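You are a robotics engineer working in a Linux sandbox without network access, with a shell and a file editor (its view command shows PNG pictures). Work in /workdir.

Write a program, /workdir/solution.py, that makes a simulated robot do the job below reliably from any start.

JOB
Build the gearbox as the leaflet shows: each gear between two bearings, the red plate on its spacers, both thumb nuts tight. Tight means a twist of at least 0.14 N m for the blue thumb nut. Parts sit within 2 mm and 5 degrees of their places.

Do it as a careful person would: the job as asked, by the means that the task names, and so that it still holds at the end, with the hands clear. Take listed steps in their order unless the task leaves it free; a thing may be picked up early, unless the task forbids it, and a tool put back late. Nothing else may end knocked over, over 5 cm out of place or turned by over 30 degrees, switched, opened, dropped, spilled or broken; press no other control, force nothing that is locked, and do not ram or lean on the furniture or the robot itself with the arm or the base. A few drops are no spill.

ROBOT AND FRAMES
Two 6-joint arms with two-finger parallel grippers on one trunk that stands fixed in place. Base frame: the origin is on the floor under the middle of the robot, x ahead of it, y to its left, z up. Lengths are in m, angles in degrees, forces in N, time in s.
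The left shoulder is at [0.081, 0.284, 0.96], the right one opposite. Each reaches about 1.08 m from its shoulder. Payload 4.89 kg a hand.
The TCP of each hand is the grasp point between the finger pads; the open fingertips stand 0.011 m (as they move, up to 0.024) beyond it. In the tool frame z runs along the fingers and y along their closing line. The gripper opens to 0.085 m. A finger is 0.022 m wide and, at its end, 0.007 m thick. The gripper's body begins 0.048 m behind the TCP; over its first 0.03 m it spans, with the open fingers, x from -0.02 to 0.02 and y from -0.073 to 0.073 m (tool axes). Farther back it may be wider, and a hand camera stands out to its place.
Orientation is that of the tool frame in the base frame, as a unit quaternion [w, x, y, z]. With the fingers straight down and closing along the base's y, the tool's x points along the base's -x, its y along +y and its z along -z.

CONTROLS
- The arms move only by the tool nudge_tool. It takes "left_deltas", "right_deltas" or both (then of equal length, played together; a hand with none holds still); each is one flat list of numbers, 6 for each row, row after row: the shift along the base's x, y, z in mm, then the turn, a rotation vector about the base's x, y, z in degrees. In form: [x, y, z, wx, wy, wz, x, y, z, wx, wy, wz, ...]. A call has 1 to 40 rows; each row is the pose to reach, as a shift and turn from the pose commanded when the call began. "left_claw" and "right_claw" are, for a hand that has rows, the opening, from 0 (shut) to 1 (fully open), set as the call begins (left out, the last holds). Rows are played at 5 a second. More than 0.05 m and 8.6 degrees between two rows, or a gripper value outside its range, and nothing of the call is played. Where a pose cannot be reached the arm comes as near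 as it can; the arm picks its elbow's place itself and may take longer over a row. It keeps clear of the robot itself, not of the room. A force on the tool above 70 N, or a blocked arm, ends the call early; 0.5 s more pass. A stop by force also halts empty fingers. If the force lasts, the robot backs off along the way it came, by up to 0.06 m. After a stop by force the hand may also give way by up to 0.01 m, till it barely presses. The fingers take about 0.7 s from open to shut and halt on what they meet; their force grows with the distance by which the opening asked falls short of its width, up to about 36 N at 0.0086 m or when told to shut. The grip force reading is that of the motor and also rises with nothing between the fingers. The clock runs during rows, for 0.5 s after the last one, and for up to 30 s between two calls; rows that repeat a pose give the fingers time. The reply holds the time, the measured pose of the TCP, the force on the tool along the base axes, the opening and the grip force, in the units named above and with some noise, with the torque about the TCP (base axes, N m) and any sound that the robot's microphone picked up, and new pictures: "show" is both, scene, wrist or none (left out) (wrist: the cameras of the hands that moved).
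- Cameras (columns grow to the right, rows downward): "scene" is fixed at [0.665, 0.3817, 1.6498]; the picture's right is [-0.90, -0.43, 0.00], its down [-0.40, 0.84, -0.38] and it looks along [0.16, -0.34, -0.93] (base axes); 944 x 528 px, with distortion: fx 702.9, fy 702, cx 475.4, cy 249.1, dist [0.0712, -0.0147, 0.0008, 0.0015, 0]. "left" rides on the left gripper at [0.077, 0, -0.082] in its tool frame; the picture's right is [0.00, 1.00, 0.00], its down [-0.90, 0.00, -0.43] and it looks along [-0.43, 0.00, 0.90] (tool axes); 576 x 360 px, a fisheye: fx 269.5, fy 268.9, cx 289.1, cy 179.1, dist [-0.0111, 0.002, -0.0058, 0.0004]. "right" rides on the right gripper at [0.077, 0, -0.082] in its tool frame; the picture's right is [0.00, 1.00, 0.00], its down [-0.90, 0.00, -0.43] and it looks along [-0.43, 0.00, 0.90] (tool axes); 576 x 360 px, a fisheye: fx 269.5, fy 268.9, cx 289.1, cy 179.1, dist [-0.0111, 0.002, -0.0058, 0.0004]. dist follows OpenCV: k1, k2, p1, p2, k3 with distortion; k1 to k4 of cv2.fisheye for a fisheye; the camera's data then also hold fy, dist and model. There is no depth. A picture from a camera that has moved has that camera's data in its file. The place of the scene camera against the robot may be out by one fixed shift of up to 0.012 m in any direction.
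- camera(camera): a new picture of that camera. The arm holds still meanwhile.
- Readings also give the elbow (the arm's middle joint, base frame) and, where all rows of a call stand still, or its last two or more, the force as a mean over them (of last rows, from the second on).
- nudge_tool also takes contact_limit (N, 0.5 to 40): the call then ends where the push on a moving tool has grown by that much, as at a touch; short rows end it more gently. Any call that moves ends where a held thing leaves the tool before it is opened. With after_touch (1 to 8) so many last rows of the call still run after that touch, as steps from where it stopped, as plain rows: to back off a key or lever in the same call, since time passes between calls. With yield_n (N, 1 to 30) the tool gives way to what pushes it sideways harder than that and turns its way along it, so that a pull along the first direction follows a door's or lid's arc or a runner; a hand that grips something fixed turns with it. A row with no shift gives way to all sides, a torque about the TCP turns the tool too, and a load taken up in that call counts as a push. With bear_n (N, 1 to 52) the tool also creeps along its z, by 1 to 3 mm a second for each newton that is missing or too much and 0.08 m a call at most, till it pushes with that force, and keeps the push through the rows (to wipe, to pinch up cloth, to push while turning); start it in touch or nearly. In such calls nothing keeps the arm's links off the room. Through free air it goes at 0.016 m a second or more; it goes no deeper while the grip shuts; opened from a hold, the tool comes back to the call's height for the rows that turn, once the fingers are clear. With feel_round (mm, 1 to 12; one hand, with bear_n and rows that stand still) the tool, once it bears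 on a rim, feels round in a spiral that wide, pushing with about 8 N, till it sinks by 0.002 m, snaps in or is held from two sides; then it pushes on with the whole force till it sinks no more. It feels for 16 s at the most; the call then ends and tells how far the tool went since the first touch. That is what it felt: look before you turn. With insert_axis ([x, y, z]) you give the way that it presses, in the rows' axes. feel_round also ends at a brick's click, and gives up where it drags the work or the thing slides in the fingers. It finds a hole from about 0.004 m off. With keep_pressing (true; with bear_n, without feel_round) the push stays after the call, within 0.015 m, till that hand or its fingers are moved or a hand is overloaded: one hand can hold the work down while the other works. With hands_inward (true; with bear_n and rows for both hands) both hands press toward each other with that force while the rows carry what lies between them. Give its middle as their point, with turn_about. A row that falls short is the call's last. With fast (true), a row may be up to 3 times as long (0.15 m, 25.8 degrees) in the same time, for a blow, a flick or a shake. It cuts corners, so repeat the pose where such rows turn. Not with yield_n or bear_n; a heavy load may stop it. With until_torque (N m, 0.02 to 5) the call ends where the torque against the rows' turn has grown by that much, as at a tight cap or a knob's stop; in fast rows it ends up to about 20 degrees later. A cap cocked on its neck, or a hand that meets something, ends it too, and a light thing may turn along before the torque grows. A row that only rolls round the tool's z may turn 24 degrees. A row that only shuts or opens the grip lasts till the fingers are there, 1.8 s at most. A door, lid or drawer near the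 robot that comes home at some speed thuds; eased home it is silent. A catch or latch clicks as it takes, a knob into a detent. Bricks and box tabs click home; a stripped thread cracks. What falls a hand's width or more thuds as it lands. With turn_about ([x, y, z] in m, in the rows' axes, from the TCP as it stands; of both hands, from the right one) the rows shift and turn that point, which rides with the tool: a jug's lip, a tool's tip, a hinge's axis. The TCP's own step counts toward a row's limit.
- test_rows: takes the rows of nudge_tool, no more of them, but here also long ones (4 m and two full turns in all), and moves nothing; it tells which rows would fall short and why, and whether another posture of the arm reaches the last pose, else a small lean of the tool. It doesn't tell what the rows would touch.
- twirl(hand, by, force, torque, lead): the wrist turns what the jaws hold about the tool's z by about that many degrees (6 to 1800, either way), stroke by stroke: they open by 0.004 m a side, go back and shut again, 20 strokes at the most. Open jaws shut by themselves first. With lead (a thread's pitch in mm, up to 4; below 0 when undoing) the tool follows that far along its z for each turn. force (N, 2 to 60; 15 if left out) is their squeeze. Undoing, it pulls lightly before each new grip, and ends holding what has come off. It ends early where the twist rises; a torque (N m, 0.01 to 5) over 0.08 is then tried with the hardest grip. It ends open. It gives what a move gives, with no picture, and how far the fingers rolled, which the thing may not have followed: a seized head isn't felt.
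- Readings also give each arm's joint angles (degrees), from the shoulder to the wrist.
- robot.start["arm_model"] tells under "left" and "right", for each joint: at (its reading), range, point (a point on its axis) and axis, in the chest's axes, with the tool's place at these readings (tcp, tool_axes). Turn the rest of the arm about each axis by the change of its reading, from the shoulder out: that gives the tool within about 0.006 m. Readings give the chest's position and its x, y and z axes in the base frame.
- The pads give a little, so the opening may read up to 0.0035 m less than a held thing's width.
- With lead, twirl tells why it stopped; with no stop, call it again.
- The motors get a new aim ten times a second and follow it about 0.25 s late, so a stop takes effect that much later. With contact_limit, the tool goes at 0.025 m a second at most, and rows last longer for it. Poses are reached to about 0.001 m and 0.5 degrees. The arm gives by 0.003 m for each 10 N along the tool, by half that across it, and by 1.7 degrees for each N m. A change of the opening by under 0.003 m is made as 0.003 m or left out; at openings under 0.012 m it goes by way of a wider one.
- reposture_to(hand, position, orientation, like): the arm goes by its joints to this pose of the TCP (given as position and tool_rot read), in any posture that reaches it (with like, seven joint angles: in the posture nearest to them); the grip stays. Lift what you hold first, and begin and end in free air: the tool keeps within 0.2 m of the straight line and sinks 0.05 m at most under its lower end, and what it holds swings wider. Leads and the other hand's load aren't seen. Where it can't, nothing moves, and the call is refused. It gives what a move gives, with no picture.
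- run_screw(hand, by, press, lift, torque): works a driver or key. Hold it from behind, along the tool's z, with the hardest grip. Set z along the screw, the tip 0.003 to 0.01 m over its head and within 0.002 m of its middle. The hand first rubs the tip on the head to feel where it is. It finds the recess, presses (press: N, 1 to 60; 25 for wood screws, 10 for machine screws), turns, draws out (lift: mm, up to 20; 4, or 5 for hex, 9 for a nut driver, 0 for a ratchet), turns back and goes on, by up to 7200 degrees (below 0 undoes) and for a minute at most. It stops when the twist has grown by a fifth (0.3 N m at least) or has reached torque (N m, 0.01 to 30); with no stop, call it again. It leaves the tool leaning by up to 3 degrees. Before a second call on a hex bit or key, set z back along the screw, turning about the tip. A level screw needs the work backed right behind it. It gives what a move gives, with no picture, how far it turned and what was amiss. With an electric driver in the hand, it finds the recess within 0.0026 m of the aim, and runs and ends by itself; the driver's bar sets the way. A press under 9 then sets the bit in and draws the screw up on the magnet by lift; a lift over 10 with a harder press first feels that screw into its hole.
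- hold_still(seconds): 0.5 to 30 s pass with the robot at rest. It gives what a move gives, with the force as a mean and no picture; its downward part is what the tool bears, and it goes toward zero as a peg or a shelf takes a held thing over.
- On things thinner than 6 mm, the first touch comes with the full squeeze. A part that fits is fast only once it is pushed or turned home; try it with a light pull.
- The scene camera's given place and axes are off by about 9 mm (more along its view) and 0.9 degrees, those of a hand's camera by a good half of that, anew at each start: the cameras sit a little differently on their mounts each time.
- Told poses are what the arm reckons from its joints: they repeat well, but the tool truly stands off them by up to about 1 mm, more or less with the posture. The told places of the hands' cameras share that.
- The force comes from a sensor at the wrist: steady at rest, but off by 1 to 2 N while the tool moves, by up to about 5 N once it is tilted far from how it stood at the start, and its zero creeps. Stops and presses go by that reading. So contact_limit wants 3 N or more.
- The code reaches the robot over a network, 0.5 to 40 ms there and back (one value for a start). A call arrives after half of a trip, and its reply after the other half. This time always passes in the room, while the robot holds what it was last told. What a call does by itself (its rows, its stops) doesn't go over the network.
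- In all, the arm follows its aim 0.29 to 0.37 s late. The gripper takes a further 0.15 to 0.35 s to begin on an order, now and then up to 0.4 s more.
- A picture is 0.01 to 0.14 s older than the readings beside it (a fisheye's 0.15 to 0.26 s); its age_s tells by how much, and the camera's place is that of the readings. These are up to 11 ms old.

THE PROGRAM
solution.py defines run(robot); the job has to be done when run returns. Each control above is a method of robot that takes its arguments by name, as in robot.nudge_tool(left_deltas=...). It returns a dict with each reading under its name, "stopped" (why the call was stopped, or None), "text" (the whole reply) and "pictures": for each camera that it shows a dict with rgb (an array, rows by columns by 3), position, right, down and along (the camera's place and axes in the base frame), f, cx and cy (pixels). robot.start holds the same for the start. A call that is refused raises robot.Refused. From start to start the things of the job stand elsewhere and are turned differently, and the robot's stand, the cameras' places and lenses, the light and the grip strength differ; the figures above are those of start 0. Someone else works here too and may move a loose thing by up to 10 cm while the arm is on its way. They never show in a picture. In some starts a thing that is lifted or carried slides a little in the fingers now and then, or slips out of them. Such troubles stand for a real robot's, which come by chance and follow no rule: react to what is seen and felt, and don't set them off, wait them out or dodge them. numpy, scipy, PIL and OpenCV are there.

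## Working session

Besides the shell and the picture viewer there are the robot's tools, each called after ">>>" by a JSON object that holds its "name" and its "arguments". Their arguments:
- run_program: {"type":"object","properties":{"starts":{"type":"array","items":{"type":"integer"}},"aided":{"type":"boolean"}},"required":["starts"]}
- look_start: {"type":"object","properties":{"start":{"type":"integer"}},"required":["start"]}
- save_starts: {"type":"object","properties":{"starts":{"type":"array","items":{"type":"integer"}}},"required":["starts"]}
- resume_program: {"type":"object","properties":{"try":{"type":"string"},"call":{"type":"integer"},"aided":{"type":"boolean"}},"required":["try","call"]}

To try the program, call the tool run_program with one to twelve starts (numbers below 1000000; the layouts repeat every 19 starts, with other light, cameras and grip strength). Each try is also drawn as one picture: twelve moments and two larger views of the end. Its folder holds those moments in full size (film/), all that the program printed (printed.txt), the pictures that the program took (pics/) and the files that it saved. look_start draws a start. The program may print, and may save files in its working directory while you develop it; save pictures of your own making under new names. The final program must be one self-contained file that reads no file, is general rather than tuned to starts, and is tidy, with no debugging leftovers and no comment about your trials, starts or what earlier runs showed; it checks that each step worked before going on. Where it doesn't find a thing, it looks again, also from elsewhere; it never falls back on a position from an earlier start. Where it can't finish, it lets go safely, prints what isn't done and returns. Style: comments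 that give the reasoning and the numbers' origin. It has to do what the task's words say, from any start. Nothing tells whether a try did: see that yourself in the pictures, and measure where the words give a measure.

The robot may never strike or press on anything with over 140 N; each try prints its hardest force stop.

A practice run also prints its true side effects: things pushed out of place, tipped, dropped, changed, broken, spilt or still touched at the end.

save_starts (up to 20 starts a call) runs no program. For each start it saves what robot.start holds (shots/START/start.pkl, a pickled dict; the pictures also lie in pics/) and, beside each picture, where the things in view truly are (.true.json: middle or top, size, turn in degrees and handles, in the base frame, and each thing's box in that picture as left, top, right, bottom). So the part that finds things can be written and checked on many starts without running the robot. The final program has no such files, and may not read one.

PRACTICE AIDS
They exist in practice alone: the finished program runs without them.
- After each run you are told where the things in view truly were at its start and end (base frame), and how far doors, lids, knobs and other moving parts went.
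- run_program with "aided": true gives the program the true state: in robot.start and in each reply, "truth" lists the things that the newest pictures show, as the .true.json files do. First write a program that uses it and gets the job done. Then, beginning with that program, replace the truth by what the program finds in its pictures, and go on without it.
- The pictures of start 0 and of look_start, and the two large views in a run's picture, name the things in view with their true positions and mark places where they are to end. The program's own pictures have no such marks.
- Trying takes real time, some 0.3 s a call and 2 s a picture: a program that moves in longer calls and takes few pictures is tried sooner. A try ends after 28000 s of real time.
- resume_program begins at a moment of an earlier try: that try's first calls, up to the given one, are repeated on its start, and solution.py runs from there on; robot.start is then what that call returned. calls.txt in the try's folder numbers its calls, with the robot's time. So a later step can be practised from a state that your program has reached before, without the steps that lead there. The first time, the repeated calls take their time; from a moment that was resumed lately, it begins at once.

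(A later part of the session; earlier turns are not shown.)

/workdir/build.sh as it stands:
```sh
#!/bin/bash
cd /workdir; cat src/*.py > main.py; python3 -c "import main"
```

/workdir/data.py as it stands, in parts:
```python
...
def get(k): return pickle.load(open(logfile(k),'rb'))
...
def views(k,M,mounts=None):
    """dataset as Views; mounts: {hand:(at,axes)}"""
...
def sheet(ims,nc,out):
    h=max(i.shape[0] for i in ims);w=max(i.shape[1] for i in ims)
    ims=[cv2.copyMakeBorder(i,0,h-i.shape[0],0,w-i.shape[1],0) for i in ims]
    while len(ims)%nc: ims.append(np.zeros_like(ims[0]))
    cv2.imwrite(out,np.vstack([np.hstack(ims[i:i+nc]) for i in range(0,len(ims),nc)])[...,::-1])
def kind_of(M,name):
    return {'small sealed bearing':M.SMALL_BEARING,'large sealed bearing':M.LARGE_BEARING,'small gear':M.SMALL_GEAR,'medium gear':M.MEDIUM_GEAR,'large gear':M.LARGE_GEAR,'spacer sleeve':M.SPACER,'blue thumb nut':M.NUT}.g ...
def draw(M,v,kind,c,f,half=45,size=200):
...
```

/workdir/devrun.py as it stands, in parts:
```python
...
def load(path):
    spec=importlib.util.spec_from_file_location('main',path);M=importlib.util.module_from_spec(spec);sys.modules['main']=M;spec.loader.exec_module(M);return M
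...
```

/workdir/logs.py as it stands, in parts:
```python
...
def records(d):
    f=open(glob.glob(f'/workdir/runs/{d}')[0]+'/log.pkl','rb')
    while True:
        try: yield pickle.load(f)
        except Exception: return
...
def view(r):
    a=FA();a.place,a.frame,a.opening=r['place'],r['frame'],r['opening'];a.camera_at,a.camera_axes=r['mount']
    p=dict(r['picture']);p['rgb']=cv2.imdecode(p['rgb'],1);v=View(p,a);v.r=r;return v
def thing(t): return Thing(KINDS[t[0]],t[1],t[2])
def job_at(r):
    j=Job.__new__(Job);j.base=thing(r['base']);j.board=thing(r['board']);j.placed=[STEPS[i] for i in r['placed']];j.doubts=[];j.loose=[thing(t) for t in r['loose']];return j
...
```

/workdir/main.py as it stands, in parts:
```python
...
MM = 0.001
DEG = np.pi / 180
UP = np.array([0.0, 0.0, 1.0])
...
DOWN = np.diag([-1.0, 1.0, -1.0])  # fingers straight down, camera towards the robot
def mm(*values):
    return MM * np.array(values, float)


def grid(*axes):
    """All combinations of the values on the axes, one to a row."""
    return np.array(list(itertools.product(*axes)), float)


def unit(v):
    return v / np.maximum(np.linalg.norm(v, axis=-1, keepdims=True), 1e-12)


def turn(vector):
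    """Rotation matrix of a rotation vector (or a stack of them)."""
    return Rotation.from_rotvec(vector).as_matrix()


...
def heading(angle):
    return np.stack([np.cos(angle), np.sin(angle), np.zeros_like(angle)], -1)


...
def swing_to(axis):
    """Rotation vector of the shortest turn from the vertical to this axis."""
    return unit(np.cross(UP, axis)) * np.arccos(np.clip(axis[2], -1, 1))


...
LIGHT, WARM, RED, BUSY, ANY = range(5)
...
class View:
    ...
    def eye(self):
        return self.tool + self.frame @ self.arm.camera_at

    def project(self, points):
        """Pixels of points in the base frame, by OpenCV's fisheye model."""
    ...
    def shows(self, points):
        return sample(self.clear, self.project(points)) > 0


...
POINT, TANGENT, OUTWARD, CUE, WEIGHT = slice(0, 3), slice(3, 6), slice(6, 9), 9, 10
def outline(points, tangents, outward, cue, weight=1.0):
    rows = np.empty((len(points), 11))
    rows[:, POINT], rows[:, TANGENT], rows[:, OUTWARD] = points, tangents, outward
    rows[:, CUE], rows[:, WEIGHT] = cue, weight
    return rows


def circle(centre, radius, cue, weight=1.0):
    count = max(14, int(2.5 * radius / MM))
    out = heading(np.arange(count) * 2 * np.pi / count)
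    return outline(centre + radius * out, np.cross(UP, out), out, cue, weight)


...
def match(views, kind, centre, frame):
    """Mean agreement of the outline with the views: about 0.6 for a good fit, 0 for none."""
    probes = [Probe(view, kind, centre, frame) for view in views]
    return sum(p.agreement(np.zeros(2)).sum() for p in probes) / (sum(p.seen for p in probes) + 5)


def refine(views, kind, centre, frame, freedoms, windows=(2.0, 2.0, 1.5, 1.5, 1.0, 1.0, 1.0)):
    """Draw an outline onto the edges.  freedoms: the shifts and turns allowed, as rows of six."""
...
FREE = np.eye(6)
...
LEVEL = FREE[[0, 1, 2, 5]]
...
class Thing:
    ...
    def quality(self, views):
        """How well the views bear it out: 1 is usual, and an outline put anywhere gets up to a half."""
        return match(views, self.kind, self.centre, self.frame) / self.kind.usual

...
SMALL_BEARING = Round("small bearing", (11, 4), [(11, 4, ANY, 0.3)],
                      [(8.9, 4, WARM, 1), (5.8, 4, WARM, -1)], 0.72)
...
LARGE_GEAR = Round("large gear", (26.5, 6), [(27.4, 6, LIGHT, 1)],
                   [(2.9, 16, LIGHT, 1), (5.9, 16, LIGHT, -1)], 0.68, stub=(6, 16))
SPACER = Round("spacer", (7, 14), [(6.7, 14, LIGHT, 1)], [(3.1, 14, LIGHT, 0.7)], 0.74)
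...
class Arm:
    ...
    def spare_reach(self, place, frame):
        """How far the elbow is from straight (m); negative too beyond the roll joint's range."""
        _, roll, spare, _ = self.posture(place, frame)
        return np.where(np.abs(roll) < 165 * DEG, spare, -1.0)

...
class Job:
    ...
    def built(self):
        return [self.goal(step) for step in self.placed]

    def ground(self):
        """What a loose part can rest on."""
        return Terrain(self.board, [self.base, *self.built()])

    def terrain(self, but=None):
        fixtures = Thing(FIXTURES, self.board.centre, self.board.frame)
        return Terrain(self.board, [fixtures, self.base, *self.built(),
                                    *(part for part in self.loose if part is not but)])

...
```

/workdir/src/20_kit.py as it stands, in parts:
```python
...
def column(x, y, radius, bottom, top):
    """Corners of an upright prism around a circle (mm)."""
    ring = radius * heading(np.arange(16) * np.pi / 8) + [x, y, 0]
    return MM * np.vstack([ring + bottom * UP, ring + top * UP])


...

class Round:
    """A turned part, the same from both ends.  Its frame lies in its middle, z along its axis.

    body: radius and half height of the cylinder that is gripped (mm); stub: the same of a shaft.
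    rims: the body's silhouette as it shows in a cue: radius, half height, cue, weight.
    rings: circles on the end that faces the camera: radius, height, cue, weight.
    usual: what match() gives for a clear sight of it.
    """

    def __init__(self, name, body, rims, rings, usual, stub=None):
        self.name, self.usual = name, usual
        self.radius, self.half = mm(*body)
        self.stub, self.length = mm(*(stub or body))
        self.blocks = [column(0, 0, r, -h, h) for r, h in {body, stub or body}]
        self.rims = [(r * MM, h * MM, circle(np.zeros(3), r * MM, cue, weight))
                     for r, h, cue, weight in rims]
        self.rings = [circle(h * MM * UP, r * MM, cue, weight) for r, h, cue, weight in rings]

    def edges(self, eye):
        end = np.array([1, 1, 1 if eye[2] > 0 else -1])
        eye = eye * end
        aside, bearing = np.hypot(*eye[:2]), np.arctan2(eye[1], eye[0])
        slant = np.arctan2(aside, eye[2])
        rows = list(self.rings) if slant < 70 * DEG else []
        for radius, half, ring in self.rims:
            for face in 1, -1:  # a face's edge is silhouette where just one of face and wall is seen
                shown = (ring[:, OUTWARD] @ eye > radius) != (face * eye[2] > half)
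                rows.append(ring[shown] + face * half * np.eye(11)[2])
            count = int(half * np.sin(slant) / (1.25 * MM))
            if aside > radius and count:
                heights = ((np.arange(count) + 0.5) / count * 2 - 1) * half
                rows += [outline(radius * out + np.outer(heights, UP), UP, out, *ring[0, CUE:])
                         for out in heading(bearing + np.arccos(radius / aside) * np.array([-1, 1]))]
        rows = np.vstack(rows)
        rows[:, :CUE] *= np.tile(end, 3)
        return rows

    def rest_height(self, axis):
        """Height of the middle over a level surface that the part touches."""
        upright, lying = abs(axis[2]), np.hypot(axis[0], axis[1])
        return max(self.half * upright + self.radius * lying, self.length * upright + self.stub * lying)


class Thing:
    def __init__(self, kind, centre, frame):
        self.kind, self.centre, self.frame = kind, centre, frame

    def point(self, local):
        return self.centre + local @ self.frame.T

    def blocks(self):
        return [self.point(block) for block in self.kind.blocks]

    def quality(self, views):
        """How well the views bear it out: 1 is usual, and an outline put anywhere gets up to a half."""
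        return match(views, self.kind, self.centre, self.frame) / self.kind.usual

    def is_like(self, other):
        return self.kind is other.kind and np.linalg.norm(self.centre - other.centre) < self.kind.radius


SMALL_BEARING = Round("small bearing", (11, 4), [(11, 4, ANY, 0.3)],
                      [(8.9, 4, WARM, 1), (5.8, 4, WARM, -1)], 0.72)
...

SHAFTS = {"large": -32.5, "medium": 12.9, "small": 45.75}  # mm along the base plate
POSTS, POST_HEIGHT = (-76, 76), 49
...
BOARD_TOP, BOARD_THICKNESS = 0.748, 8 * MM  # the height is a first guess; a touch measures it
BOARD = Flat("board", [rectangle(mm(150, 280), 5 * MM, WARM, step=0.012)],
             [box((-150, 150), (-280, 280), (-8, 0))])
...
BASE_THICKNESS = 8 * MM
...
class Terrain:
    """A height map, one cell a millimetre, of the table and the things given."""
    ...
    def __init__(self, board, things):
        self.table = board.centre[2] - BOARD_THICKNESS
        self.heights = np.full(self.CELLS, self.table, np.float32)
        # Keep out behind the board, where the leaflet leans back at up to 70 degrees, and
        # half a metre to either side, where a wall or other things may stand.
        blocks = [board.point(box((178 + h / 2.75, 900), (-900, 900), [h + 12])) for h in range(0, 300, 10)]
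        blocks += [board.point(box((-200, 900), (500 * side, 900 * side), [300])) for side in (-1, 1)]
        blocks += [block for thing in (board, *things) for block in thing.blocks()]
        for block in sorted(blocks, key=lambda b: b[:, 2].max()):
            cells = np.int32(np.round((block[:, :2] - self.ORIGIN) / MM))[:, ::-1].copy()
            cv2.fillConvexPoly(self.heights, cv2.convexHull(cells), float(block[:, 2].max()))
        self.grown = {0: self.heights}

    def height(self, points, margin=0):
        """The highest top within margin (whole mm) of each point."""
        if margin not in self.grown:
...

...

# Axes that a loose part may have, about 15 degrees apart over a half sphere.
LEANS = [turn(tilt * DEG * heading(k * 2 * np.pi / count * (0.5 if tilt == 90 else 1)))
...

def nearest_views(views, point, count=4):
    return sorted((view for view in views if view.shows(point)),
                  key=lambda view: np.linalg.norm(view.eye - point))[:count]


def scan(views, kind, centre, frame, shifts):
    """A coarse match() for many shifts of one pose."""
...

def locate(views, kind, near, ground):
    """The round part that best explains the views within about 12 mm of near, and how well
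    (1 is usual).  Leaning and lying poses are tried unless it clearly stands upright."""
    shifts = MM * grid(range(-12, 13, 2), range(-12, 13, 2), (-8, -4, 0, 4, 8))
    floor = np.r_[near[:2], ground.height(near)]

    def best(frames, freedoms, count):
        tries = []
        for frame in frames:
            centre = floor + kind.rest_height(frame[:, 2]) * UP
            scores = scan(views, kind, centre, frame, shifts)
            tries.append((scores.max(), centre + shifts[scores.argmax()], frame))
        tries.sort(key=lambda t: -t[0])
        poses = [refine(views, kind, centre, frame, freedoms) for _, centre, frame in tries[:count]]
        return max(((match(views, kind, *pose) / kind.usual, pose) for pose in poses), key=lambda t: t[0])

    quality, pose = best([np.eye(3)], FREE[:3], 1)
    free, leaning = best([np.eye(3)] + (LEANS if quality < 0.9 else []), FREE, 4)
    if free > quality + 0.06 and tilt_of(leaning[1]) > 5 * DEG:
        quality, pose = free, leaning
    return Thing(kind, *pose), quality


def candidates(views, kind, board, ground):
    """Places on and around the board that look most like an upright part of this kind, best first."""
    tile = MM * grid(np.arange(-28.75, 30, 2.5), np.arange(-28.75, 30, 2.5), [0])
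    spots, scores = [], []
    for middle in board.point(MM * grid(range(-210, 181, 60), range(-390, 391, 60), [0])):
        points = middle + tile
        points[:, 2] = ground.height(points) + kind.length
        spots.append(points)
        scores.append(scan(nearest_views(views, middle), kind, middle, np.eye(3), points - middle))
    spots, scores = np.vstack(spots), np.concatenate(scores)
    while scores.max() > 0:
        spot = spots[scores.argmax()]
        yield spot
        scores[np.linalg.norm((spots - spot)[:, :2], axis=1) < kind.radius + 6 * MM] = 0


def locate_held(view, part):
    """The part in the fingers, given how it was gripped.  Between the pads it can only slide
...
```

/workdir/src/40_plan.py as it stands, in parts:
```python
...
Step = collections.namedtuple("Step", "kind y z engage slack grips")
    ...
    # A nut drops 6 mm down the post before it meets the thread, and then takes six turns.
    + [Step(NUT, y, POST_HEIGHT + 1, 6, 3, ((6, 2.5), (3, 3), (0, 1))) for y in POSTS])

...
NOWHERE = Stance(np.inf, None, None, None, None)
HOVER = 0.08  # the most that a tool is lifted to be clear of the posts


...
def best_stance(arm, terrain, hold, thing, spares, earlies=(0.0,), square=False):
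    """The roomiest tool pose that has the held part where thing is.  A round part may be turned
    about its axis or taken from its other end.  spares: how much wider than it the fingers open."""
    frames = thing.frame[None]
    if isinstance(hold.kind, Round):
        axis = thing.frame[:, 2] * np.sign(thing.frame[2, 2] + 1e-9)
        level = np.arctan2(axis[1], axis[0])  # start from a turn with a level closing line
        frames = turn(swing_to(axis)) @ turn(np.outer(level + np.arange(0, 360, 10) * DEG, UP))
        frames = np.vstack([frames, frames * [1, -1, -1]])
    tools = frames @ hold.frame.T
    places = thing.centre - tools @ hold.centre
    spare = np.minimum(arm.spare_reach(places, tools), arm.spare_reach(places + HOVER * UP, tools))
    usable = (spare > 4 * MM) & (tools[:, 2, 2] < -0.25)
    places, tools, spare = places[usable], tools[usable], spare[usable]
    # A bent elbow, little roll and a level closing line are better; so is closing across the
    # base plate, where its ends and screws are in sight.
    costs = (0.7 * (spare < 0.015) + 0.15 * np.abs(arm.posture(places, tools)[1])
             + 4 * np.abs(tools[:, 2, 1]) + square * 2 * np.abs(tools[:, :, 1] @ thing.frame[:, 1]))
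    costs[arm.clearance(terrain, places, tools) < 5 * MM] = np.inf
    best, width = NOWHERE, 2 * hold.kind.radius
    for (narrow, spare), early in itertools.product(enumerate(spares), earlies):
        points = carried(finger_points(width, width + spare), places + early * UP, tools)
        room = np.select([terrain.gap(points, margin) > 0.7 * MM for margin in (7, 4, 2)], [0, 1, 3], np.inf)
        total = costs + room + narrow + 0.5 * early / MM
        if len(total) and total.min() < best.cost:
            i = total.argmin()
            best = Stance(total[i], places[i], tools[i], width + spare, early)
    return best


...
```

```bash
cd /workdir; for k in 7 2 18; do echo == $k; grep -E "held|PRINT|NO TOUCH|False|pick|LOST" runs/012_start$k/events.txt | cut -c1-120 | sed 's/   */ /g; s/ True gap.*//' | awk '/pick/{printf "\n%s",$0;next}{$2="";printf " |%s",$0}' | head -19 | cut -c1-330; done
```

```text
== 7

37 114 pick right lean 0 cost 1.0 |38  held [-0.9 -0. 1.3] -0.8 q 0.99/0.97 err [ 0.5 0.7 -0.9] tilt 0 |39  held [-0.2 0. 0.2] 0.0 q 1.00/1.00 err [ 0.3 1.3 -2.1] tilt 1
50 144 pick right lean 0 cost 1.0 |51  held [-1.3 0. 1.2] -1.8 q 0.98/0.96 err [-0.3 0. -0. ] tilt 1 |52  held [ 0.1 0. -0.1] 0.2 q 1.00/0.99 err [ 0.2 1.2 -1.2] tilt 2
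64 178 pick left lean 0 cost 1.0 |65  held [-1.9 0. 1.9] -4.3 q 0.89/0.87 err [-0.4 0.5 0.1] tilt 0 |66  held [ 0.3 0. -0.2] 1.1 q 0.90/0.89 err [ 0.2 -1.9 -2.5] tilt 4
78 212 pick left lean 0 cost 0.2 |79  held [-0.7 0. -0.5] 0.7 q 0.93/0.65 err [-0.3 -0. -0.9] tilt 1
90 239 pick left lean 0 cost 1.2 |91  held [-0.9 -0. 1.5] 0.2 q 0.70/0.68 err [-0.3 -0.5 0.2] tilt 1 |92  held [-0. 0. 0.3] 0.6 q 0.72/0.72 err [-0.3 -1.6 -0.9] tilt 1 |99  PRINT trying again: the large gear is not where it was seen
120 319 pick right lean 0 cost 0.4 |121  held [-0.1 -0. 1.2] 1.8 q 0.79/0.63 err [ 0.3 0.1 -0.2] tilt 2
132 349 pick right lean 0 cost 0.2 |133  held [-1.2 -0. 1.2] -0.3 q 0.97/0.93 err [-0.3 -0.4 -0.7] tilt 1 |134  held [-0. 0. 0.1] 0.0 q 0.97/0.97 err [-0.3 1.2 -1.7] tilt 0 |147  PRINT trying again: the fingers did not close on the small bearing
169 436 pick right lean 0 cost 1.2 |170  held [-0.8 0. 1. ] -2.0 q 1.02/1.01 err [-0.2 0.5 -0.2] tilt 0
184 469 pick left lean 0 cost 1.2 |185  held [-1.8 0. 1.1] -2.1 q 0.90/0.80 err [ 0.1 0.6 -0.5] tilt 0 |186  held [ 0.2 -0. -0.3] 0.0 q 0.95/0.94 err [-0. -1.1 -2. ] tilt 2
198 502 pick right lean -25 cost 8.4 |199  held [-1.1 -0. 1.2] -0.1 q 0.92/0.88 err [ 0.4 -0.2 0. ] tilt 0 |200  held [-0.7 0. 0.8] -0.3 q 0.92/0.89 err [-0.3 1.4 -0.9] tilt 0 |208  PRINT trying again: no spacer was found that can be gripped |223  PRINT trying again: no spacer was found that can be gripped |240  PRINT trying aga
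== 2

37 113 pick right lean -5 cost 2.9 |38  held [-0.2 0. 0.3] 0.6 q 0.96/0.97 err [ 0.1 -0.3 0.1] tilt 1
50 146 pick left lean 0 cost 1.0 |51  held [-1.7 -0. 2.1] -1.7 q 1.02/1.01 err [-0.3 -0.1 -0. ] tilt 1 |52  held [-0.4 -0. 0.5] -0.7 q 1.01/1.01 err [-0. -1.5 -2.3] tilt 2
63 176 pick left lean 0 cost 1.0 |64  held [-1.5 0. 0.9] -3.0 q 0.95/0.90 err [ 0.4 -0.2 0.1] tilt 1 |65  held [ 0.1 0. -0. ] 0.7 q 0.97/0.96 err [ 0.6 -1. -1.5] tilt 3
77 211 pick left lean -5 cost 1.0 |78  held [ 0. -0. -0.1] 0.5 q 0.76/0.74 err [-0.4 -0.1 0.9] tilt 1
89 238 pick left lean 0 cost 1.2 |90  held [-0.6 -0. 1. ] 1.3 q 0.73/0.71 err [ 0.4 -0.5 0.3] tilt 1
102 271 pick right lean -10 cost 1.7 |103  held [-0.4 -0. -0.2] 0.8 q 0.89/0.80 err [0.2 0.6 0.3] tilt 1
114 302 pick right lean -5 cost 2.4 |115  held [-0.4 -0. 1. ] 0.1 q 1.03/0.98 err [0.6 0.9 0.9] tilt 0
127 333 pick left lean 0 cost 1.2 |128  held [-1.6 0. 0.2] -2.6 q 0.95/0.60 err [ 0.3 0.7 -1. ] tilt 0 |129  held [-0.1 -0. 0.2] 0.4 q 0.94/0.94 err [-0.4 -0.9 -0.7] tilt 3
141 365 pick left lean 0 cost 1.2 |142  held [-2. 0. 2.4] -3.6 q 0.97/0.93 err [0.2 0.4 0.7] tilt 0 |143  held [ 0.1 0. -0.1] -0.1 q 0.99/0.99 err [-0.2 -2.4 -2.6] tilt 3
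155 398 pick right lean -5 cost 3.8 |156  held [ 3. 0. -3.9] -6.1 q 0.71/0.72 err [-0.4 0.2 -0.5] tilt 0 |158  held [-3.8 -0. 3.9] 5.7 q 0.81/0.59 err [-0.2 3. 3.2] tilt 6 |160  held [ 1. 0. -0.7] -1.6 q 0.79/0.71 err [-0.1 0.9 0. ] tilt 1 |166  home spacer -76 14 False err [0.1 0.6 0.2] tilt 0
172 448 pick right lean 35 cost 9.8 |174  held [ 11.7 0. -15.1] -1.6 q 0.45/0.06 err [ 0.3 -0.1 -0.2] tilt 1 |174  base [0. 0.] [875.36 51.63] yaw -0.16 LOST |174  PRINT trying again: the spacer can't be put in as it is held
201 524 pick left lean 0 cost 3.2 |202  held [ 0.8 0. -2.7] -0.1 q 0.66/0.30 err [ 0.1 0.7 -0.7] tilt 0 |203  held [-1.5 -0. 1.6] 1.5 q 0.62/0.61 err [0.2 1.6 2. ] tilt 0 |204  held [ 1. -0. -1.1] -0.8 q 0.64/0.64 err [ 0.4 -0. 0.4] tilt 1
217 566 pick left lean 0 cost 0.4 |218  held [-0.2 -0. -0.6] -0.3 q 1.13/1.06 err [0.1 0.5 4. ] tilt 0
229 592 pick left lean -15 cost 2.4 |230  held [-12.8 0. 12.6] -7.6 q 0.77/0.51 err [-0. 0.8 0. ] tilt 1 |231  held [-1.7 0. 2. ] -2.2 q 0.73/0.72 err [ 6.8 -11.5 -10.3] tilt 7 |232  held [ 1.1 -0. -1. ] 1.4 q 0.70/0.69 err [ 7.2 -12.5 -13. ] tilt 9 |234  feel -5.4 lat [-0.2 -0.2] [0.5, 0.0, 1.2] NO TOUCH |238  home thumb nut -7
244 626 pick left lean -20 cost 3.7 |245  held [-7.4 -0. 7.1] -7.9 q 0.55/0.49 err [-0.7 -0.3 0.1] tilt 0 |246  held [-3.7 -0. 3.5] -5.9 q 0.80/0.67 err [-0.5 -8.1 -5.3] tilt 8 |247  held [-0.5 0. 1.1] 4.3 q 0.73/0.72 err [ -0. -11.9 -9.5] tilt 14 |249  feel -6.3 lat [-0.2 -0.3] [0.5, 0.5, 0.9] NO TOUCH |253  home thumb nut 76 5
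== 18
 |16  feel -0.9 lat [0.3 0.1] [-4.6, 1.7, 15.8] NO TOUCH |17  PRINT trying again: the left arm did not get there: it fell short
46 134 pick right lean 0 cost 0.9 |47  held [-0.9 -0. 1.7] -2.0 q 0.91/0.87 err [-0.4 1.1 0.2] tilt 0 |48  held [ 0.3 0. -0.5] 0.4 q 0.91/0.91 err [-0.5 1.9 -2.1] tilt 2
60 169 pick left lean 0 cost 1.0 |61  held [ 0.1 0. -0.5] 0.4 q 0.99/0.97 err [ 0.3 -0.2 -0.8] tilt 0
72 199 pick left lean 0 cost 1.0 |73  held [-0.3 0. -0.2] -0.6 q 0.94/0.90 err [0.6 0.1 0.2] tilt 0
85 231 pick left lean 0 cost 0.2 |86  held [-0.8 -0. -0.4] 0.6 q 1.03/0.61 err [0.2 0.8 0.1] tilt 0
98 267 pick left lean -30 cost 6.3 |99  held [-1.3 0. 1. ] 0.9 q 0.58/0.49 err [ 0.2 0.2 -0.2] tilt 179 |100  held [-11.5 0. 21.7] 34.2 q 0.69/0.58 err [ 0.7 -1.4 0.4] tilt 179 |100  PRINT trying again: the small gear can't be put in as it is held |105  feel -6.4 lat [0.5 0. ] [-0.1, 0.4, -1.4] NO TOUCH
127 347 pick left lean 0 cost 1.2 |128  held [-0.1 -0. -0.1] 0.9 q 0.74/0.71 err [-0.1 0.6 0.6] tilt 179
140 379 pick right lean -20 cost 3.1 |141  held [ 0.1 -0. -0.7] 1.2 q 0.70/0.61 err [-0.3 0.5 -0.2] tilt 1
152 408 pick right lean 0 cost 0.2 |153  held [-0.5 -0. 0.8] -0.5 q 0.89/0.89 err [-0.2 0.8 0.3] tilt 0
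165 440 pick left lean 0 cost 1.2 |166  held [ 0.1 0. -0.6] -0.8 q 0.96/0.93 err [ 0.4 -0.3 0.2] tilt 0
177 467 pick left lean 0 cost 1.2 |178  held [-0.8 -0. 0.5] -0.2 q 0.97/0.91 err [0.5 0.7 1.2] tilt 1
189 496 pick left lean 0 cost 3.2 |190  held [-1. -0. 1.] 0.3 q 0.69/0.67 err [ 0.5 -0.3 -0.2] tilt 0
202 532 pick right lean -15 cost 5.4 |203  held [-1.6 -0. 1.6] -0.9 q 0.69/0.61 err [0.4 0.7 0.1] tilt 0 |204  held [ 0.1 -0. -0.1] 0.4 q 0.71/0.70 err [ 0.5 1.9 -0.9] tilt 1
219 576 pick left lean 0 cost 0.4 |220  held [0.4 0. 0.5] 0.0 q 1.02/0.95 err [ 0.5 -0.5 4.2] tilt 0
231 602 pick left lean -5 cost 1.5 |232  held [-9.8 0. 10.2] -6.2 q 0.69/0.53 err [0.5 0.2 0.1] tilt 1 |233  held [ 3.8 0. -4.2] 1.6 q 0.73/0.64 err [ 0.4 -9.3 -10.1] tilt 6 |234  held [-0.2 -0. 0.2] 0.2 q 0.73/0.74 err [ 0.5 -6.1 -6.1] tilt 5 |240  home thumb nut -76 50 False err [ -7.4 -16.9 2.2] tilt 90
246 636 pick left lean -5 cost 1.5 |247  held [-6.7 -0. 5.2] -6.0 q 0.72/0.40 err [ 0.4 -0.2 -0.8] tilt 2 |248  held [ 1.2 -0. -1.5] -0.1 q 0.75/0.73 err [ 0.4 -6.9 -6.9] tilt 7 |249  held [ 0.1 -0. -0.2] -0.4 q 0.73/0.73 err [ 0.1 -5.7 -5.1] tilt 7 |255  home thumb nut 76 50 False err [ 0.4 -50.7 47.2] tilt 72 |262  PRINT tryin
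```

```bash
cd /workdir; export OMP_NUM_THREADS=1 OPENBLAS_NUM_THREADS=1; python3 - <<'E'
from logs import *
ims=[]
for d in '012_start1','012_start2':
    last=None
    for r in records(d):
        if r['tag']=='fit' and r['n']-1!=last and r['n']<260:
            v=view(r);h=thing(r['held']);c=v.tool+v.frame@h.centre;f=v.frame@h.frame
            ims.append(draw(M,v,h.kind,c,f,half=70,size=240))
        if r['tag']=='fit': last=r['n']
sheet(ims,7,'v/a.png')
E
```

```text
(no output)
```

View /workdir/v/a.png

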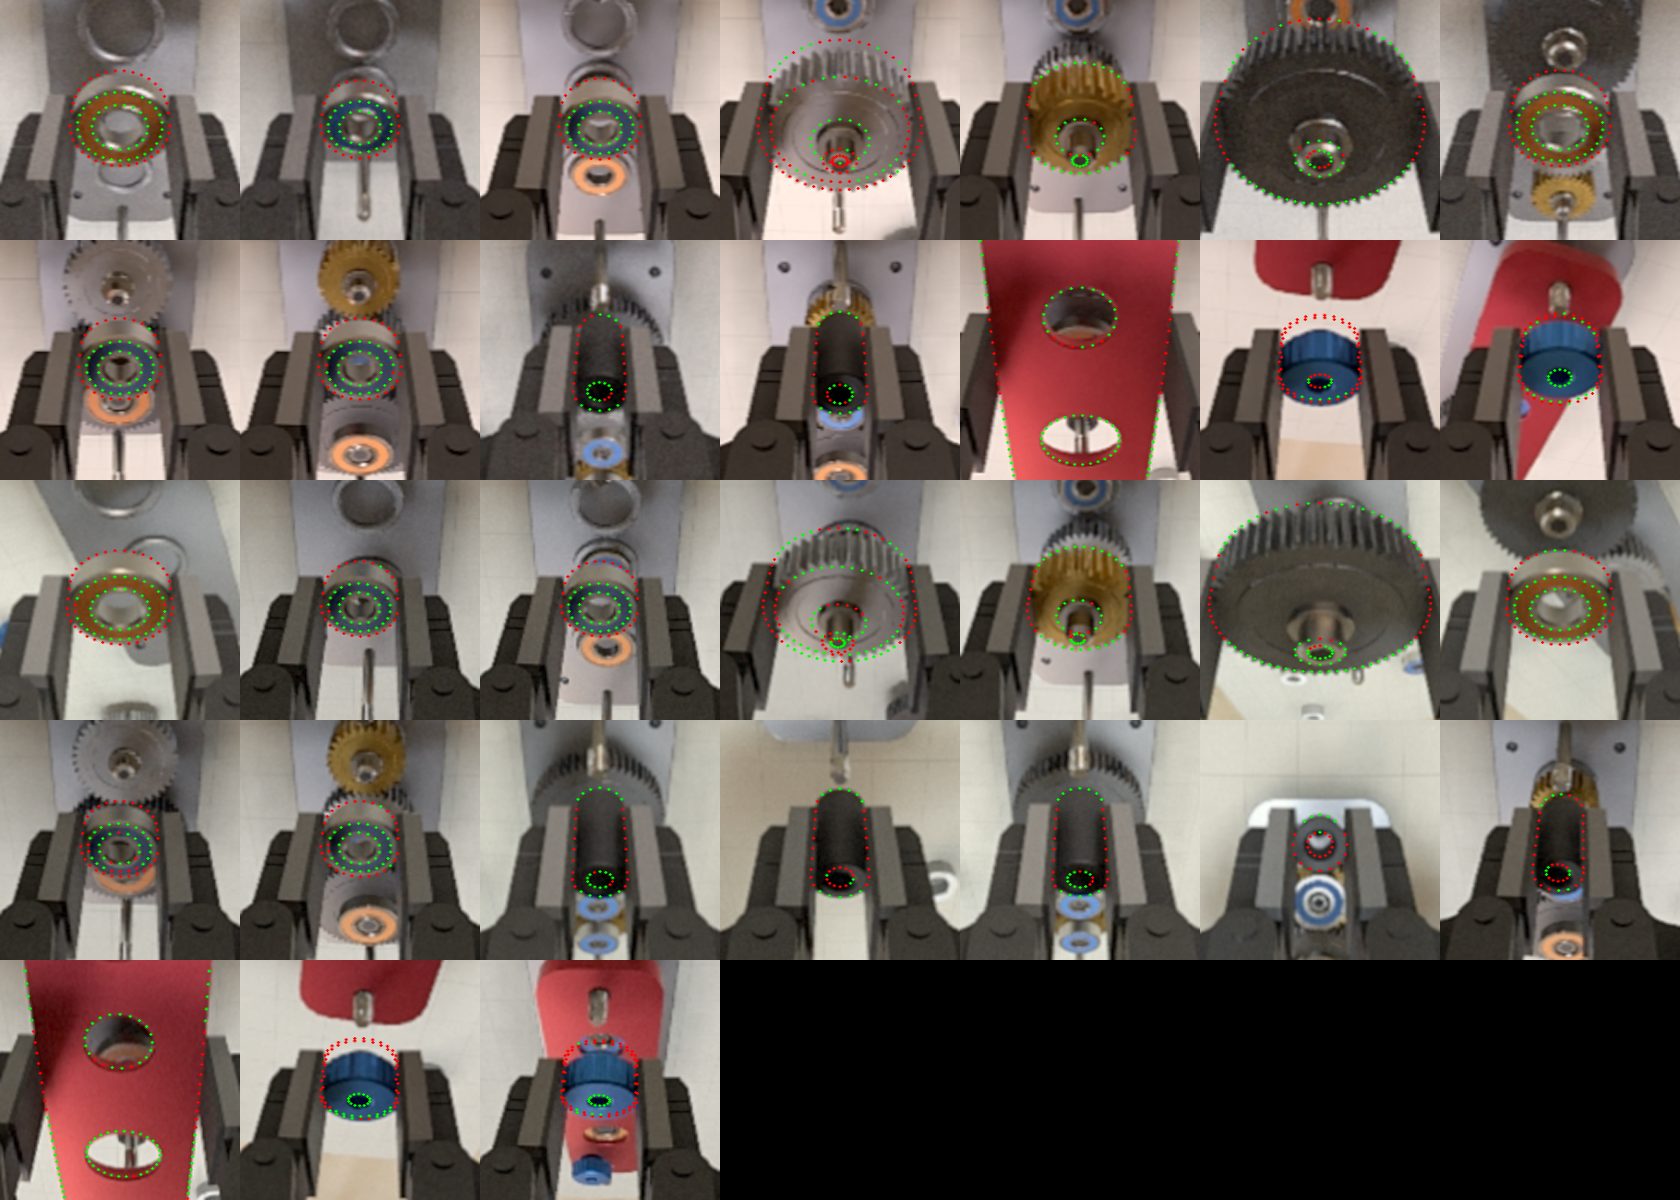

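```bash
cd /workdir; export OMP_NUM_THREADS=1 OPENBLAS_NUM_THREADS=1; python3 - <<'E'
from logs import *
ims=[];seen={}
for d in '012_start1','012_start2','012_start18':
    for r in records(d):
        if r['n']<200 or r['n']>262: continue
        for t in r['truth'] or []:
            if 'nut' in t['name'] and t['tilt']>20 and r['tag']!='fit':
                key=(d,tuple(t['centre']))
                if seen.get(key,0)>=2: continue
                v=view(r);c=np.array(t['centre']);u=v.project(c);dist=np.linalg.norm(v.eye-c)
                if not v.shows(c): continue
                seen[key]=seen.get(key,0)+1
                h=int(0.022/dist*269)
                im=cv2.resize(cv2.getRectSubPix(v.rgb,(2*h,2*h),(float(u[0]),float(u[1]))),(264,264),interpolation=cv2.INTER_CUBIC)
                im=np.uint8(255*(im/255.)**0.7);cv2.putText(im,str(t['tilt']),(3,15),0,0.5,(255,255,0));ims.append(im)
print(len(ims));sheet(ims[:12],6,'v/a.png')
E
```

```text
13
```

View /workdir/v/a.png

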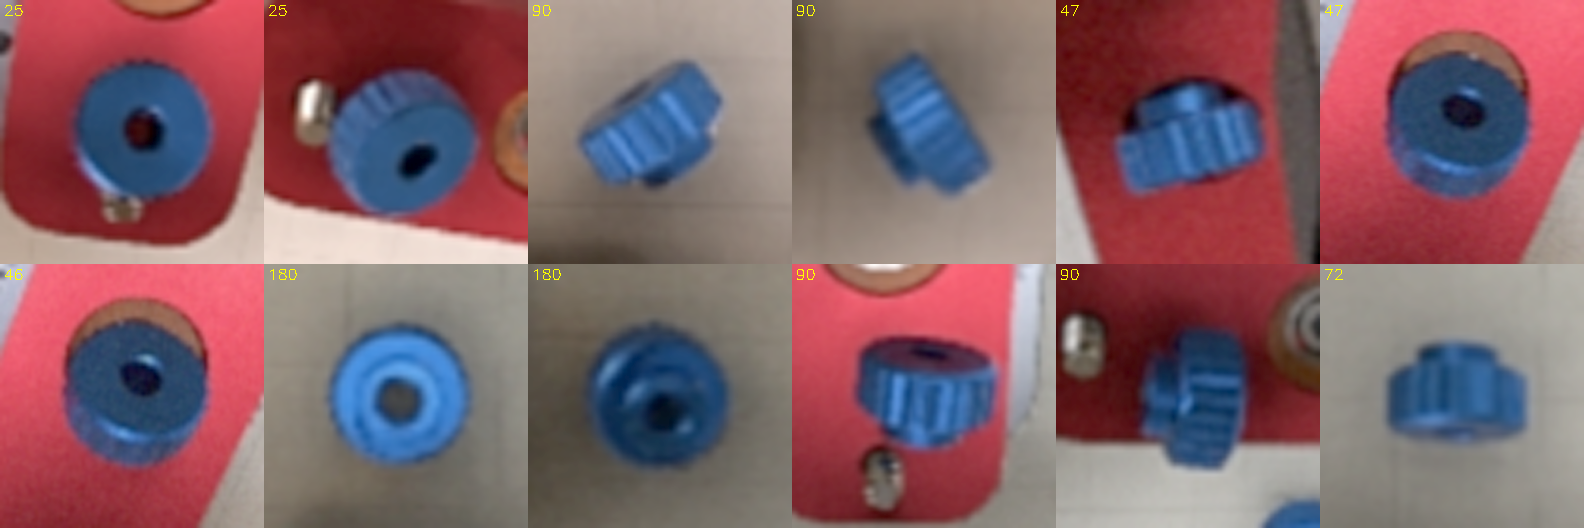

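```bash
cd /workdir; export OMP_NUM_THREADS=1 OPENBLAS_NUM_THREADS=1; awk '$1>=140 && $1<=168' runs/012_start7/events.txt | cut -c1-250; grep -h "inspect.*spacer\|survey" runs/012_start7/events.txt | awk '$1>200' | sed 's/survey.*\(spacer [^;]*\)/\1/' | cut -c1-150;  python3 - <<'E'
from logs import *
ims=[]
for r in records('012_start7'):
    if r['tag']=='inspect' and (90<r['n']<100 or 140<r['n']<147 or 225<r['n']<260):
        v=view(r);k=LARGE_GEAR if r['n']<100 else SMALL_BEARING if r['n']<150 else SPACER
        p=min((thing(t) for t in r['loose'] if t[0]==k.name),key=lambda p:np.linalg.norm(v.project(p.centre)-[289,179]))
        im=draw(M,v,k,p.centre,p.frame,half=60,size=240);cv2.putText(im,'%d %.2f'%(r['n'],p.quality([v])),(3,15),0,0.5,(255,255,0));ims.append(im)
    if 140<r['n']<152: print(r['n'],[t['centre'] for t in r['truth'] if 'small sealed' in t['name']])
for r in records('012_start1'):
    if r['tag']=='is_home' and 160<r['n']<193:
        v=view(r);j=job_at(r);p=j.built()[-1]
        im=draw(M,v,p.kind,p.centre,p.frame,half=60,size=240);cv2.putText(im,'%d %.2f'%(r['n'],p.quality([v])),(3,15),0,0.5,(255,255,0));ims.append(im)
sheet(ims,6,'v/a.png')
E
```

```text
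142 374 inspect left small bearing [790.4 225.1 751.9] tilt 0.0 moved [0.4 0.4 0.1] err [ 0.4  0.1 -0.1] tilt 0
147 383 PRINT trying again: the fingers did not close on the small bearing
162 413 survey red plate [705.  -0. 763.] 0; thumb nut [908. -40. 755.] 0; thumb nut [907.  40. 755.] 0; small bearing [727. 225. 752.] 0; small bearing [708. 176. 752.] 0; spacer [953. -34. 754.] 0; spacer [626.  89. 746.] 80
165 428 inspect right small bearing [708.3 175.6 751.9] tilt 0.0 moved [-0.1 -0.2  0.2] err [ 0.3 -0.4 -0.1] tilt 0
223 557 survey red plate [704.  -0. 763.] 0; thumb nut [908.  40. 755.] 0; thumb nut [908. -40. 755.] 0
238 592 spacer [ 633. -257.  758.] 76
255 631 spacer [625.  89. 747.] 82
257 642 inspect left spacer [625.8  89.2 745.4] tilt 82.4 moved [ 0.7 -0.  -1.1] err [ 0.8  0.2 -0.6] tilt 90
272 671 spacer [ 591. -374.  749.] 52
289 712 spacer [ 634. -264.  756.] 75
306 756 spacer [625.  89. 746.] 79
321 791 survey red plate [704.  -0. 764.] 0; thumb nut [908. -40. 755.] 0; thumb nut [908.  40. 755.] 0
141 [[0.79, 0.225, 0.752], [0.825, 0.046, 0.76], [0.727, 0.225, 0.752], [0.825, 0.014, 0.76]]
142 [[0.79, 0.225, 0.752], [0.825, 0.046, 0.76], [0.727, 0.225, 0.752], [0.825, 0.014, 0.76]]
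150 [[0.708, 0.176, 0.752], [0.825, 0.046, 0.76], [0.727, 0.225, 0.752], [0.825, 0.014, 0.76]]
151 [[0.708, 0.176, 0.752], [0.825, 0.046, 0.76], [0.727, 0.225, 0.752], [0.825, 0.014, 0.76]]
```

View /workdir/v/a.png

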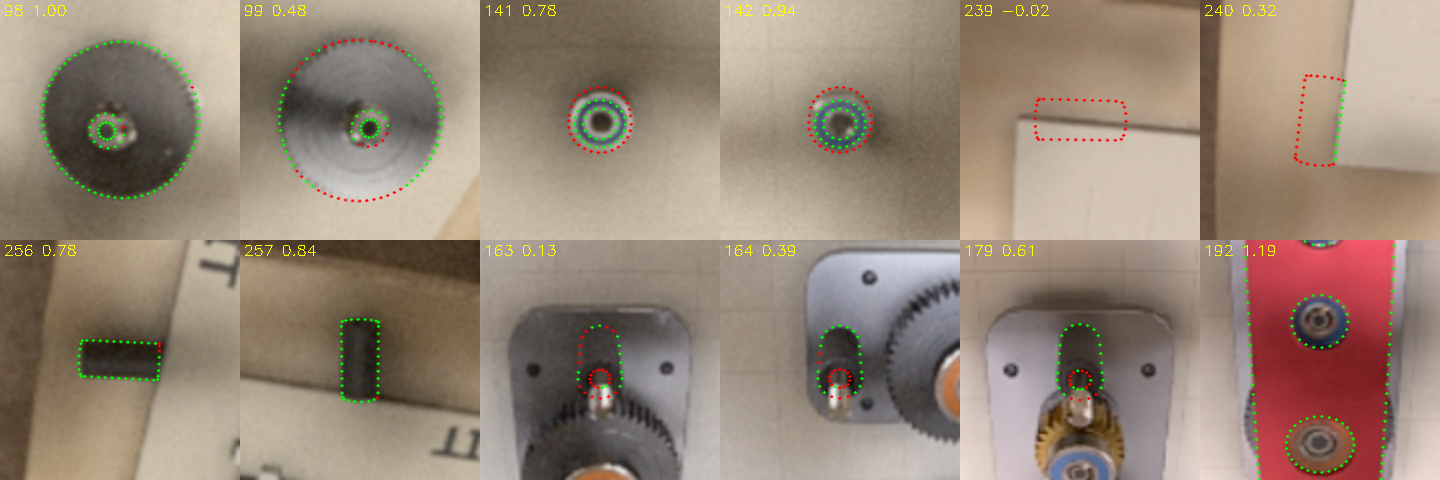

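```bash
cd /workdir; python3 - <<'E'
p='src/20_kit.py';s=open(p).read()
a=s.index('class Round:');b=s.index('class Thing:')
s=s[:a]+'''class Round:
    """A turned part.  Its frame lies in the middle of its body, z along its axis.  Sizes in mm.

    body: radius and half height of the cylinder that is gripped.
    stub: radius, bottom and top of a shaft or collar.
    rims: silhouettes of cylinders as they show in a cue: radius, bottom, top, cue, weight.
    rings: circles on the upper end: radius, height, cue, weight.
    under: those on the lower end, if the part has a right way up.
    usual: what match() gives for a clear sight of it.
    """

    def __init__(self, name, body, rims, rings, usual, stub=None, under=None):
        self.name, self.usual, self.either_way = name, usual, under is None
        self.radius, self.half = mm(*body)
        cylinders = [(body[0], -body[1], body[1])] + [stub] * bool(stub)
        self.cylinders = MM * np.array(cylinders)
        self.blocks = [column(0, 0, *cylinder) for cylinder in cylinders]
        self.rims = [(mm(r, bottom, top), circle(np.zeros(3), r * MM, cue, weight))
                     for r, bottom, top, cue, weight in rims]
        self.ends = [[circle(h * MM * UP, r * MM, cue, weight) for r, h, cue, weight in end]
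                     for end in (rings, under or [(r, -h, *rest) for r, h, *rest in rings])]

    def edges(self, eye):
        aside, bearing = np.hypot(*eye[:2]), np.arctan2(eye[1], eye[0])
        slant = np.arctan2(aside, abs(eye[2]))
        rows = list(self.ends[int(eye[2] < 0)]) if slant < 70 * DEG else []
        for (radius, bottom, top), ring in self.rims:
            # A face's edge is silhouette where just one of face and wall is seen.
            rim = [ring[(ring[:, OUTWARD] @ eye > radius) != (face * (eye[2] - z) > 0)] + z * np.eye(11)[2]
                   for face, z in ((1, top), (-1, bottom))]
            count = int((top - bottom) * np.sin(slant) / (2.5 * MM))
            if aside > radius and count:
                heights = bottom + (np.arange(count) + 0.5) / count * (top - bottom)
                rim += [outline(radius * out + np.outer(heights, UP), UP, out, *ring[0, CUE:])
                        for out in heading(bearing + np.arccos(radius / aside) * np.array([-1, 1]))]
            rim = np.vstack(rim)
            if top <= -self.half:  # a collar shows only beside the body
                level = (eye[2] + self.half) / (eye[2] - rim[:, 2:3] + 1e-9)
                rim = rim[np.linalg.norm((eye + level * (rim[:, POINT] - eye))[:, :2], axis=1) > self.radius]
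            rows.append(rim)
        return np.vstack(rows)

    def rest_height(self, axis=UP):
        """Height of its frame over a level surface that the part touches."""
        return (self.cylinders[:, :1] * np.hypot(axis[0], axis[1]) - self.cylinders[:, 1:] * axis[2]).max()


'''+s[b:]
a=s.index('SMALL_BEARING = Round');b=s.index('SHAFTS = ')
s=s[:a]+'''SMALL_BEARING = Round("small bearing", (11, 4), [(11, -4, 4, ANY, 0.3)],
                      [(8.9, 4, WARM, 1), (5.8, 4, WARM, -1)], 0.72)
LARGE_BEARING = Round("large bearing", (14, 4), [(14, -4, 4, ANY, 0.3)],
                      [(11.9, 4, WARM, -1), (7.8, 4, WARM, 1)], 0.75)
SMALL_GEAR = Round("small gear", (13.5, 6), [(14.2, -6, 6, WARM, -1)],
                   [(1.8, 16, LIGHT, 1), (6.1, 7.5, WARM, 1)], 0.74, stub=(4, -16, 16))
MEDIUM_GEAR = Round("medium gear", (18.5, 6), [(20.8, -6, 6, BUSY, -1)],
                    [(1.8, 16, LIGHT, 1.5), (4, 16, LIGHT, -1), (7.3, 9, BUSY, -1), (17.5, 6, BUSY, 1)],
                    0.48, stub=(4, -16, 16))
# The large gear is dark, but a lamp's sheen can make it brighter than the board.
LARGE_GEAR = Round("large gear", (26.5, 6), [(27.4, -6, 6, LIGHT, 0.5), (27.4, -6, 6, ANY, 0.5)],
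                   [(2.9, 16, LIGHT, 1), (5.9, 16, LIGHT, -1)], 0.68, stub=(6, -16, 16))
SPACER = Round("spacer", (7, 14), [(6.7, -14, 14, LIGHT, 1)], [(3.1, 14, LIGHT, 0.7)], 0.74)
NUT = Round("thumb nut", (11, 5), [(10.9, -5, 5, LIGHT, 0.6), (10.6, -5, 5, WARM, 0.6), (6.2, -9, -5, WARM, 1.5)],
            [(3, 5, LIGHT, 1)], 0.7, stub=(6.2, -9, 5), under=[(3, -9, ANY, 1), (6.2, -9, ANY, 0.4)])

'''+s[b:]
a=s.index('# Axes that a loose');b=s.index('def nearest_views')
s=s[:a]+'''def leaning(tilt, count):
    """Frames whose axes lean by tilt degrees, towards so many sides."""
    return list(turn(tilt * DEG * heading(np.arange(count) * 2 * np.pi / count)))


# How a loose part may lie, in steps of about 15 degrees.
UPRIGHT, UPSIDE_DOWN, LYING = leaning(0, 1), leaning(180, 1), leaning(90, 24)
PROPPED = [frame for tilt, count in ((15, 6), (30, 12), (45, 17), (60, 20), (75, 23))
           for frame in leaning(tilt, count)]


'''+s[b:]
a=s.index('def locate(');
s=s[:a]+'''def locate(views, kind, near, ground):
    """The round part that best explains the views within about 12 mm of near, and how well.
    A less likely way to lie has to fit clearly better than a likelier one."""
    shifts = MM * grid(range(-12, 13, 2), range(-12, 13, 2), (-8, -4, 0, 4, 8))
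    floor = np.r_[near[:2], ground.height(near)]

    def best(frames, freedoms):
        tries = []
        for frame in frames:
            centre = floor + kind.rest_height(frame[:, 2]) * UP
            scores = scan(views, kind, centre, frame, shifts)
            tries.append((scores.max(), centre + shifts[scores.argmax()], frame))
        tries.sort(key=lambda t: -t[0])
        parts = [Thing(kind, *refine(views, kind, centre, frame, freedoms)) for _, centre, frame in tries[:4]]
        return max(((part, part.quality(views)) for part in parts), key=lambda pair: pair[1])

    part, quality = best(UPRIGHT, FREE[:3])
    if not kind.either_way:
        others = [(UPSIDE_DOWN, FREE[:3]), (LYING, LEVEL), (PROPPED + [f @ DOWN for f in PROPPED], FREE)]
    else:
        others = [(LYING[:12], LEVEL), (UPRIGHT + PROPPED, FREE)] if quality < 0.9 else [(UPRIGHT, FREE)]
    for frames, freedoms in others:
        other, better = best(frames, freedoms)
        if better > quality + 0.08:
            part, quality = other, better
    return part, quality


def candidates(views, kind, frames, ground, middles):
    """Places within 3 cm of the middles that look most like the part in one of the frames, best first."""
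    tile = MM * grid(np.arange(-28.75, 30, 2.5), np.arange(-28.75, 30, 2.5), [0])
    spots, scores = [], []
    for middle in middles:
        points, near = middle + tile, nearest_views(views, middle)
        points[:, 2] = ground.height(points) + kind.rest_height(frames[0][:, 2])
        spots.append(points)
        scores.append(np.max([scan(near, kind, middle, frame, points - middle) for frame in frames], 0))
    spots, scores = np.vstack(spots), np.concatenate(scores)
    while scores.max() > 0:
        spot = spots[scores.argmax()]
        yield spot
        scores[np.linalg.norm((spots - spot)[:, :2], axis=1) < kind.radius + 6 * MM] = 0


def locate_held(view, part):
    """The part in the fingers, given how it was gripped.  Between the pads it can only slide in
    their plane and swing about the closing line; a slide along the line of sight does not show."""
    closing = view.frame[:, 1]
    across = unit(np.cross(closing, part.centre - view.eye))
    freedoms = np.array([[*across, 0, 0, 0], [0, 0, 0, *closing]])
    shifts = np.outer(np.arange(-12, 12.5, 0.5) * MM, across)
    tries = []
    for swing in np.arange(-45, 46, 5) * DEG:
        frame = turn(swing * closing) @ part.frame
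        scores = scan([view], part.kind, part.centre, frame, shifts)
        tries.append((scores.max(), part.centre + shifts[scores.argmax()], frame))
    tries.sort(key=lambda t: -t[0])
    first, *others = [Thing(part.kind, *refine([view], part.kind, centre, frame, freedoms))
                      for _, centre, frame in [(0, part.centre, part.frame), *tries[:3]]]
    best = max(others, key=lambda thing: thing.quality([view]))
    return best if best.quality([view]) > first.quality([view]) + 0.15 else first


'''
s=s.replace("        self.table = board.centre[2] - BOARD_THICKNESS\n        self.heights = np.full(self.CELLS, self.table, np.float32)\n",
"        # Hands travel above this height, 8 mm over a nut that sits loose on its post.\n        self.floor = board.centre[2] + BASE_THICKNESS + (POST_HEIGHT + 16) * MM\n        self.heights = np.full(self.CELLS, board.centre[2] - BOARD_THICKNESS, np.float32)\n")
open(p,'w').write(s)

p='src/40_plan.py';s=open(p).read()
s=s.replace("Step(NUT, y, POST_HEIGHT + 1, 6, 3, ((6, 2.5), (3, 3), (0, 1)))","Step(NUT, y, POST_HEIGHT + 3, 6, 3, ((6, 1.5), (3, 1.5), (0, 1)))")
s=s.replace("HOVER = 0.08  # the most that a tool is lifted to be clear of the posts\n","")
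s=s.replace('''        axis = thing.frame[:, 2] * np.sign(thing.frame[2, 2] + 1e-9)
''','''        axis = thing.frame[:, 2]
''')
s=s.replace('''        frames = turn(swing_to(axis)) @ turn(np.outer(level + np.arange(0, 360, 10) * DEG, UP))
        frames = np.vstack([frames, frames * [1, -1, -1]])
''','''        frames = (turn(np.arccos(np.clip(axis[2], -1, 1)) * heading(level + np.pi / 2))
                  @ turn(np.outer(level + np.arange(0, 360, 10) * DEG, UP)))
        if hold.kind.either_way:
            frames = np.vstack([frames, frames @ DOWN])
''')
s=s.replace('''    spare = np.minimum(arm.spare_reach(places, tools), arm.spare_reach(places + HOVER * UP, tools))
''','''    lift = terrain.floor - np.vstack(thing.blocks())[:, 2].min()
    spare = np.minimum(arm.spare_reach(places, tools), arm.spare_reach(places + lift * UP, tools))
''')
s=s.replace("turned\n    about its axis or taken from its other end.","turned\n    about its axis.")
open(p,'w').write(s)
E
./build.sh; export OMP_NUM_THREADS=1 OPENBLAS_NUM_THREADS=1
cat > t_close.py <<'E'
# two-view close-up accuracy on the 19-layout dataset and nut poses of run 012
import data,pickle,sys
from logs import *
MT=pickle.load(open('mounts.pkl','rb'));R={}
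for k in range(19):
    T,b,V,_=data.views(k,M,MT[k]);g=Terrain(Thing(BOARD,b,np.eye(3)),[])
    for t in T:
        kind=kind_of(M,t['name'])
        if not kind or kind.name.split()[-1][:3]+kind.name[0] not in sys.argv[1:]: continue
        vs=[v for v in V if isinstance(v.tag,tuple) and list(v.tag[1])==list(t['centre'])]
        if not vs: continue
        vs=vs if len(vs)>1 else vs+[v for v in nearest_views([v for v in V if v.hand==vs[0].hand and v not in vs],np.array(t['centre']),1)]
        p,q=locate(vs,kind,np.array(t['centre'])+[.002,-.001,0],g)
        e=(p.centre-t['centre'])/MM-(kind is NUT)*2*UP
        R.setdefault(kind.name,[]).append((*e,np.degrees(np.arccos(np.clip(p.frame[2,2] if kind is NUT else abs(p.frame[2,2]),-1,1)))-t['tilt'],q,min(p.quality([v]) for v in vs)))
for n,r in R.items():
    r=np.array(r);print(n,len(r),'mean',np.round(r.mean(0),2),'sd',np.round(r.std(0),2),'max',np.round(abs(r[:,:4]).max(0),1),'minq',np.round(r[:,4:].min(0),2))
E
python3 t_close.py nutt geal spas
```

```text
large gear 19 mean [ 0.09  0.2  -0.67  0.01  0.91  0.87] sd [0.38 0.47 0.79 0.22 0.07 0.09] max [0.8 1.1 2.  0.8] minq [0.73 0.6 ]
spacer 38 mean [-0.03  0.05 -0.1  -0.    1.06  0.98] sd [0.41 0.44 0.83 0.   0.04 0.05] max [1.  1.1 2.1 0. ] minq [0.88 0.82]
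thumb nut 38 mean [ 0.19  0.03 -0.75  0.    1.08  1.02] sd [0.55 0.63 1.27 0.   0.03 0.04] max [1.6 1.4 4.1 0. ] minq [1.02 0.93]
```

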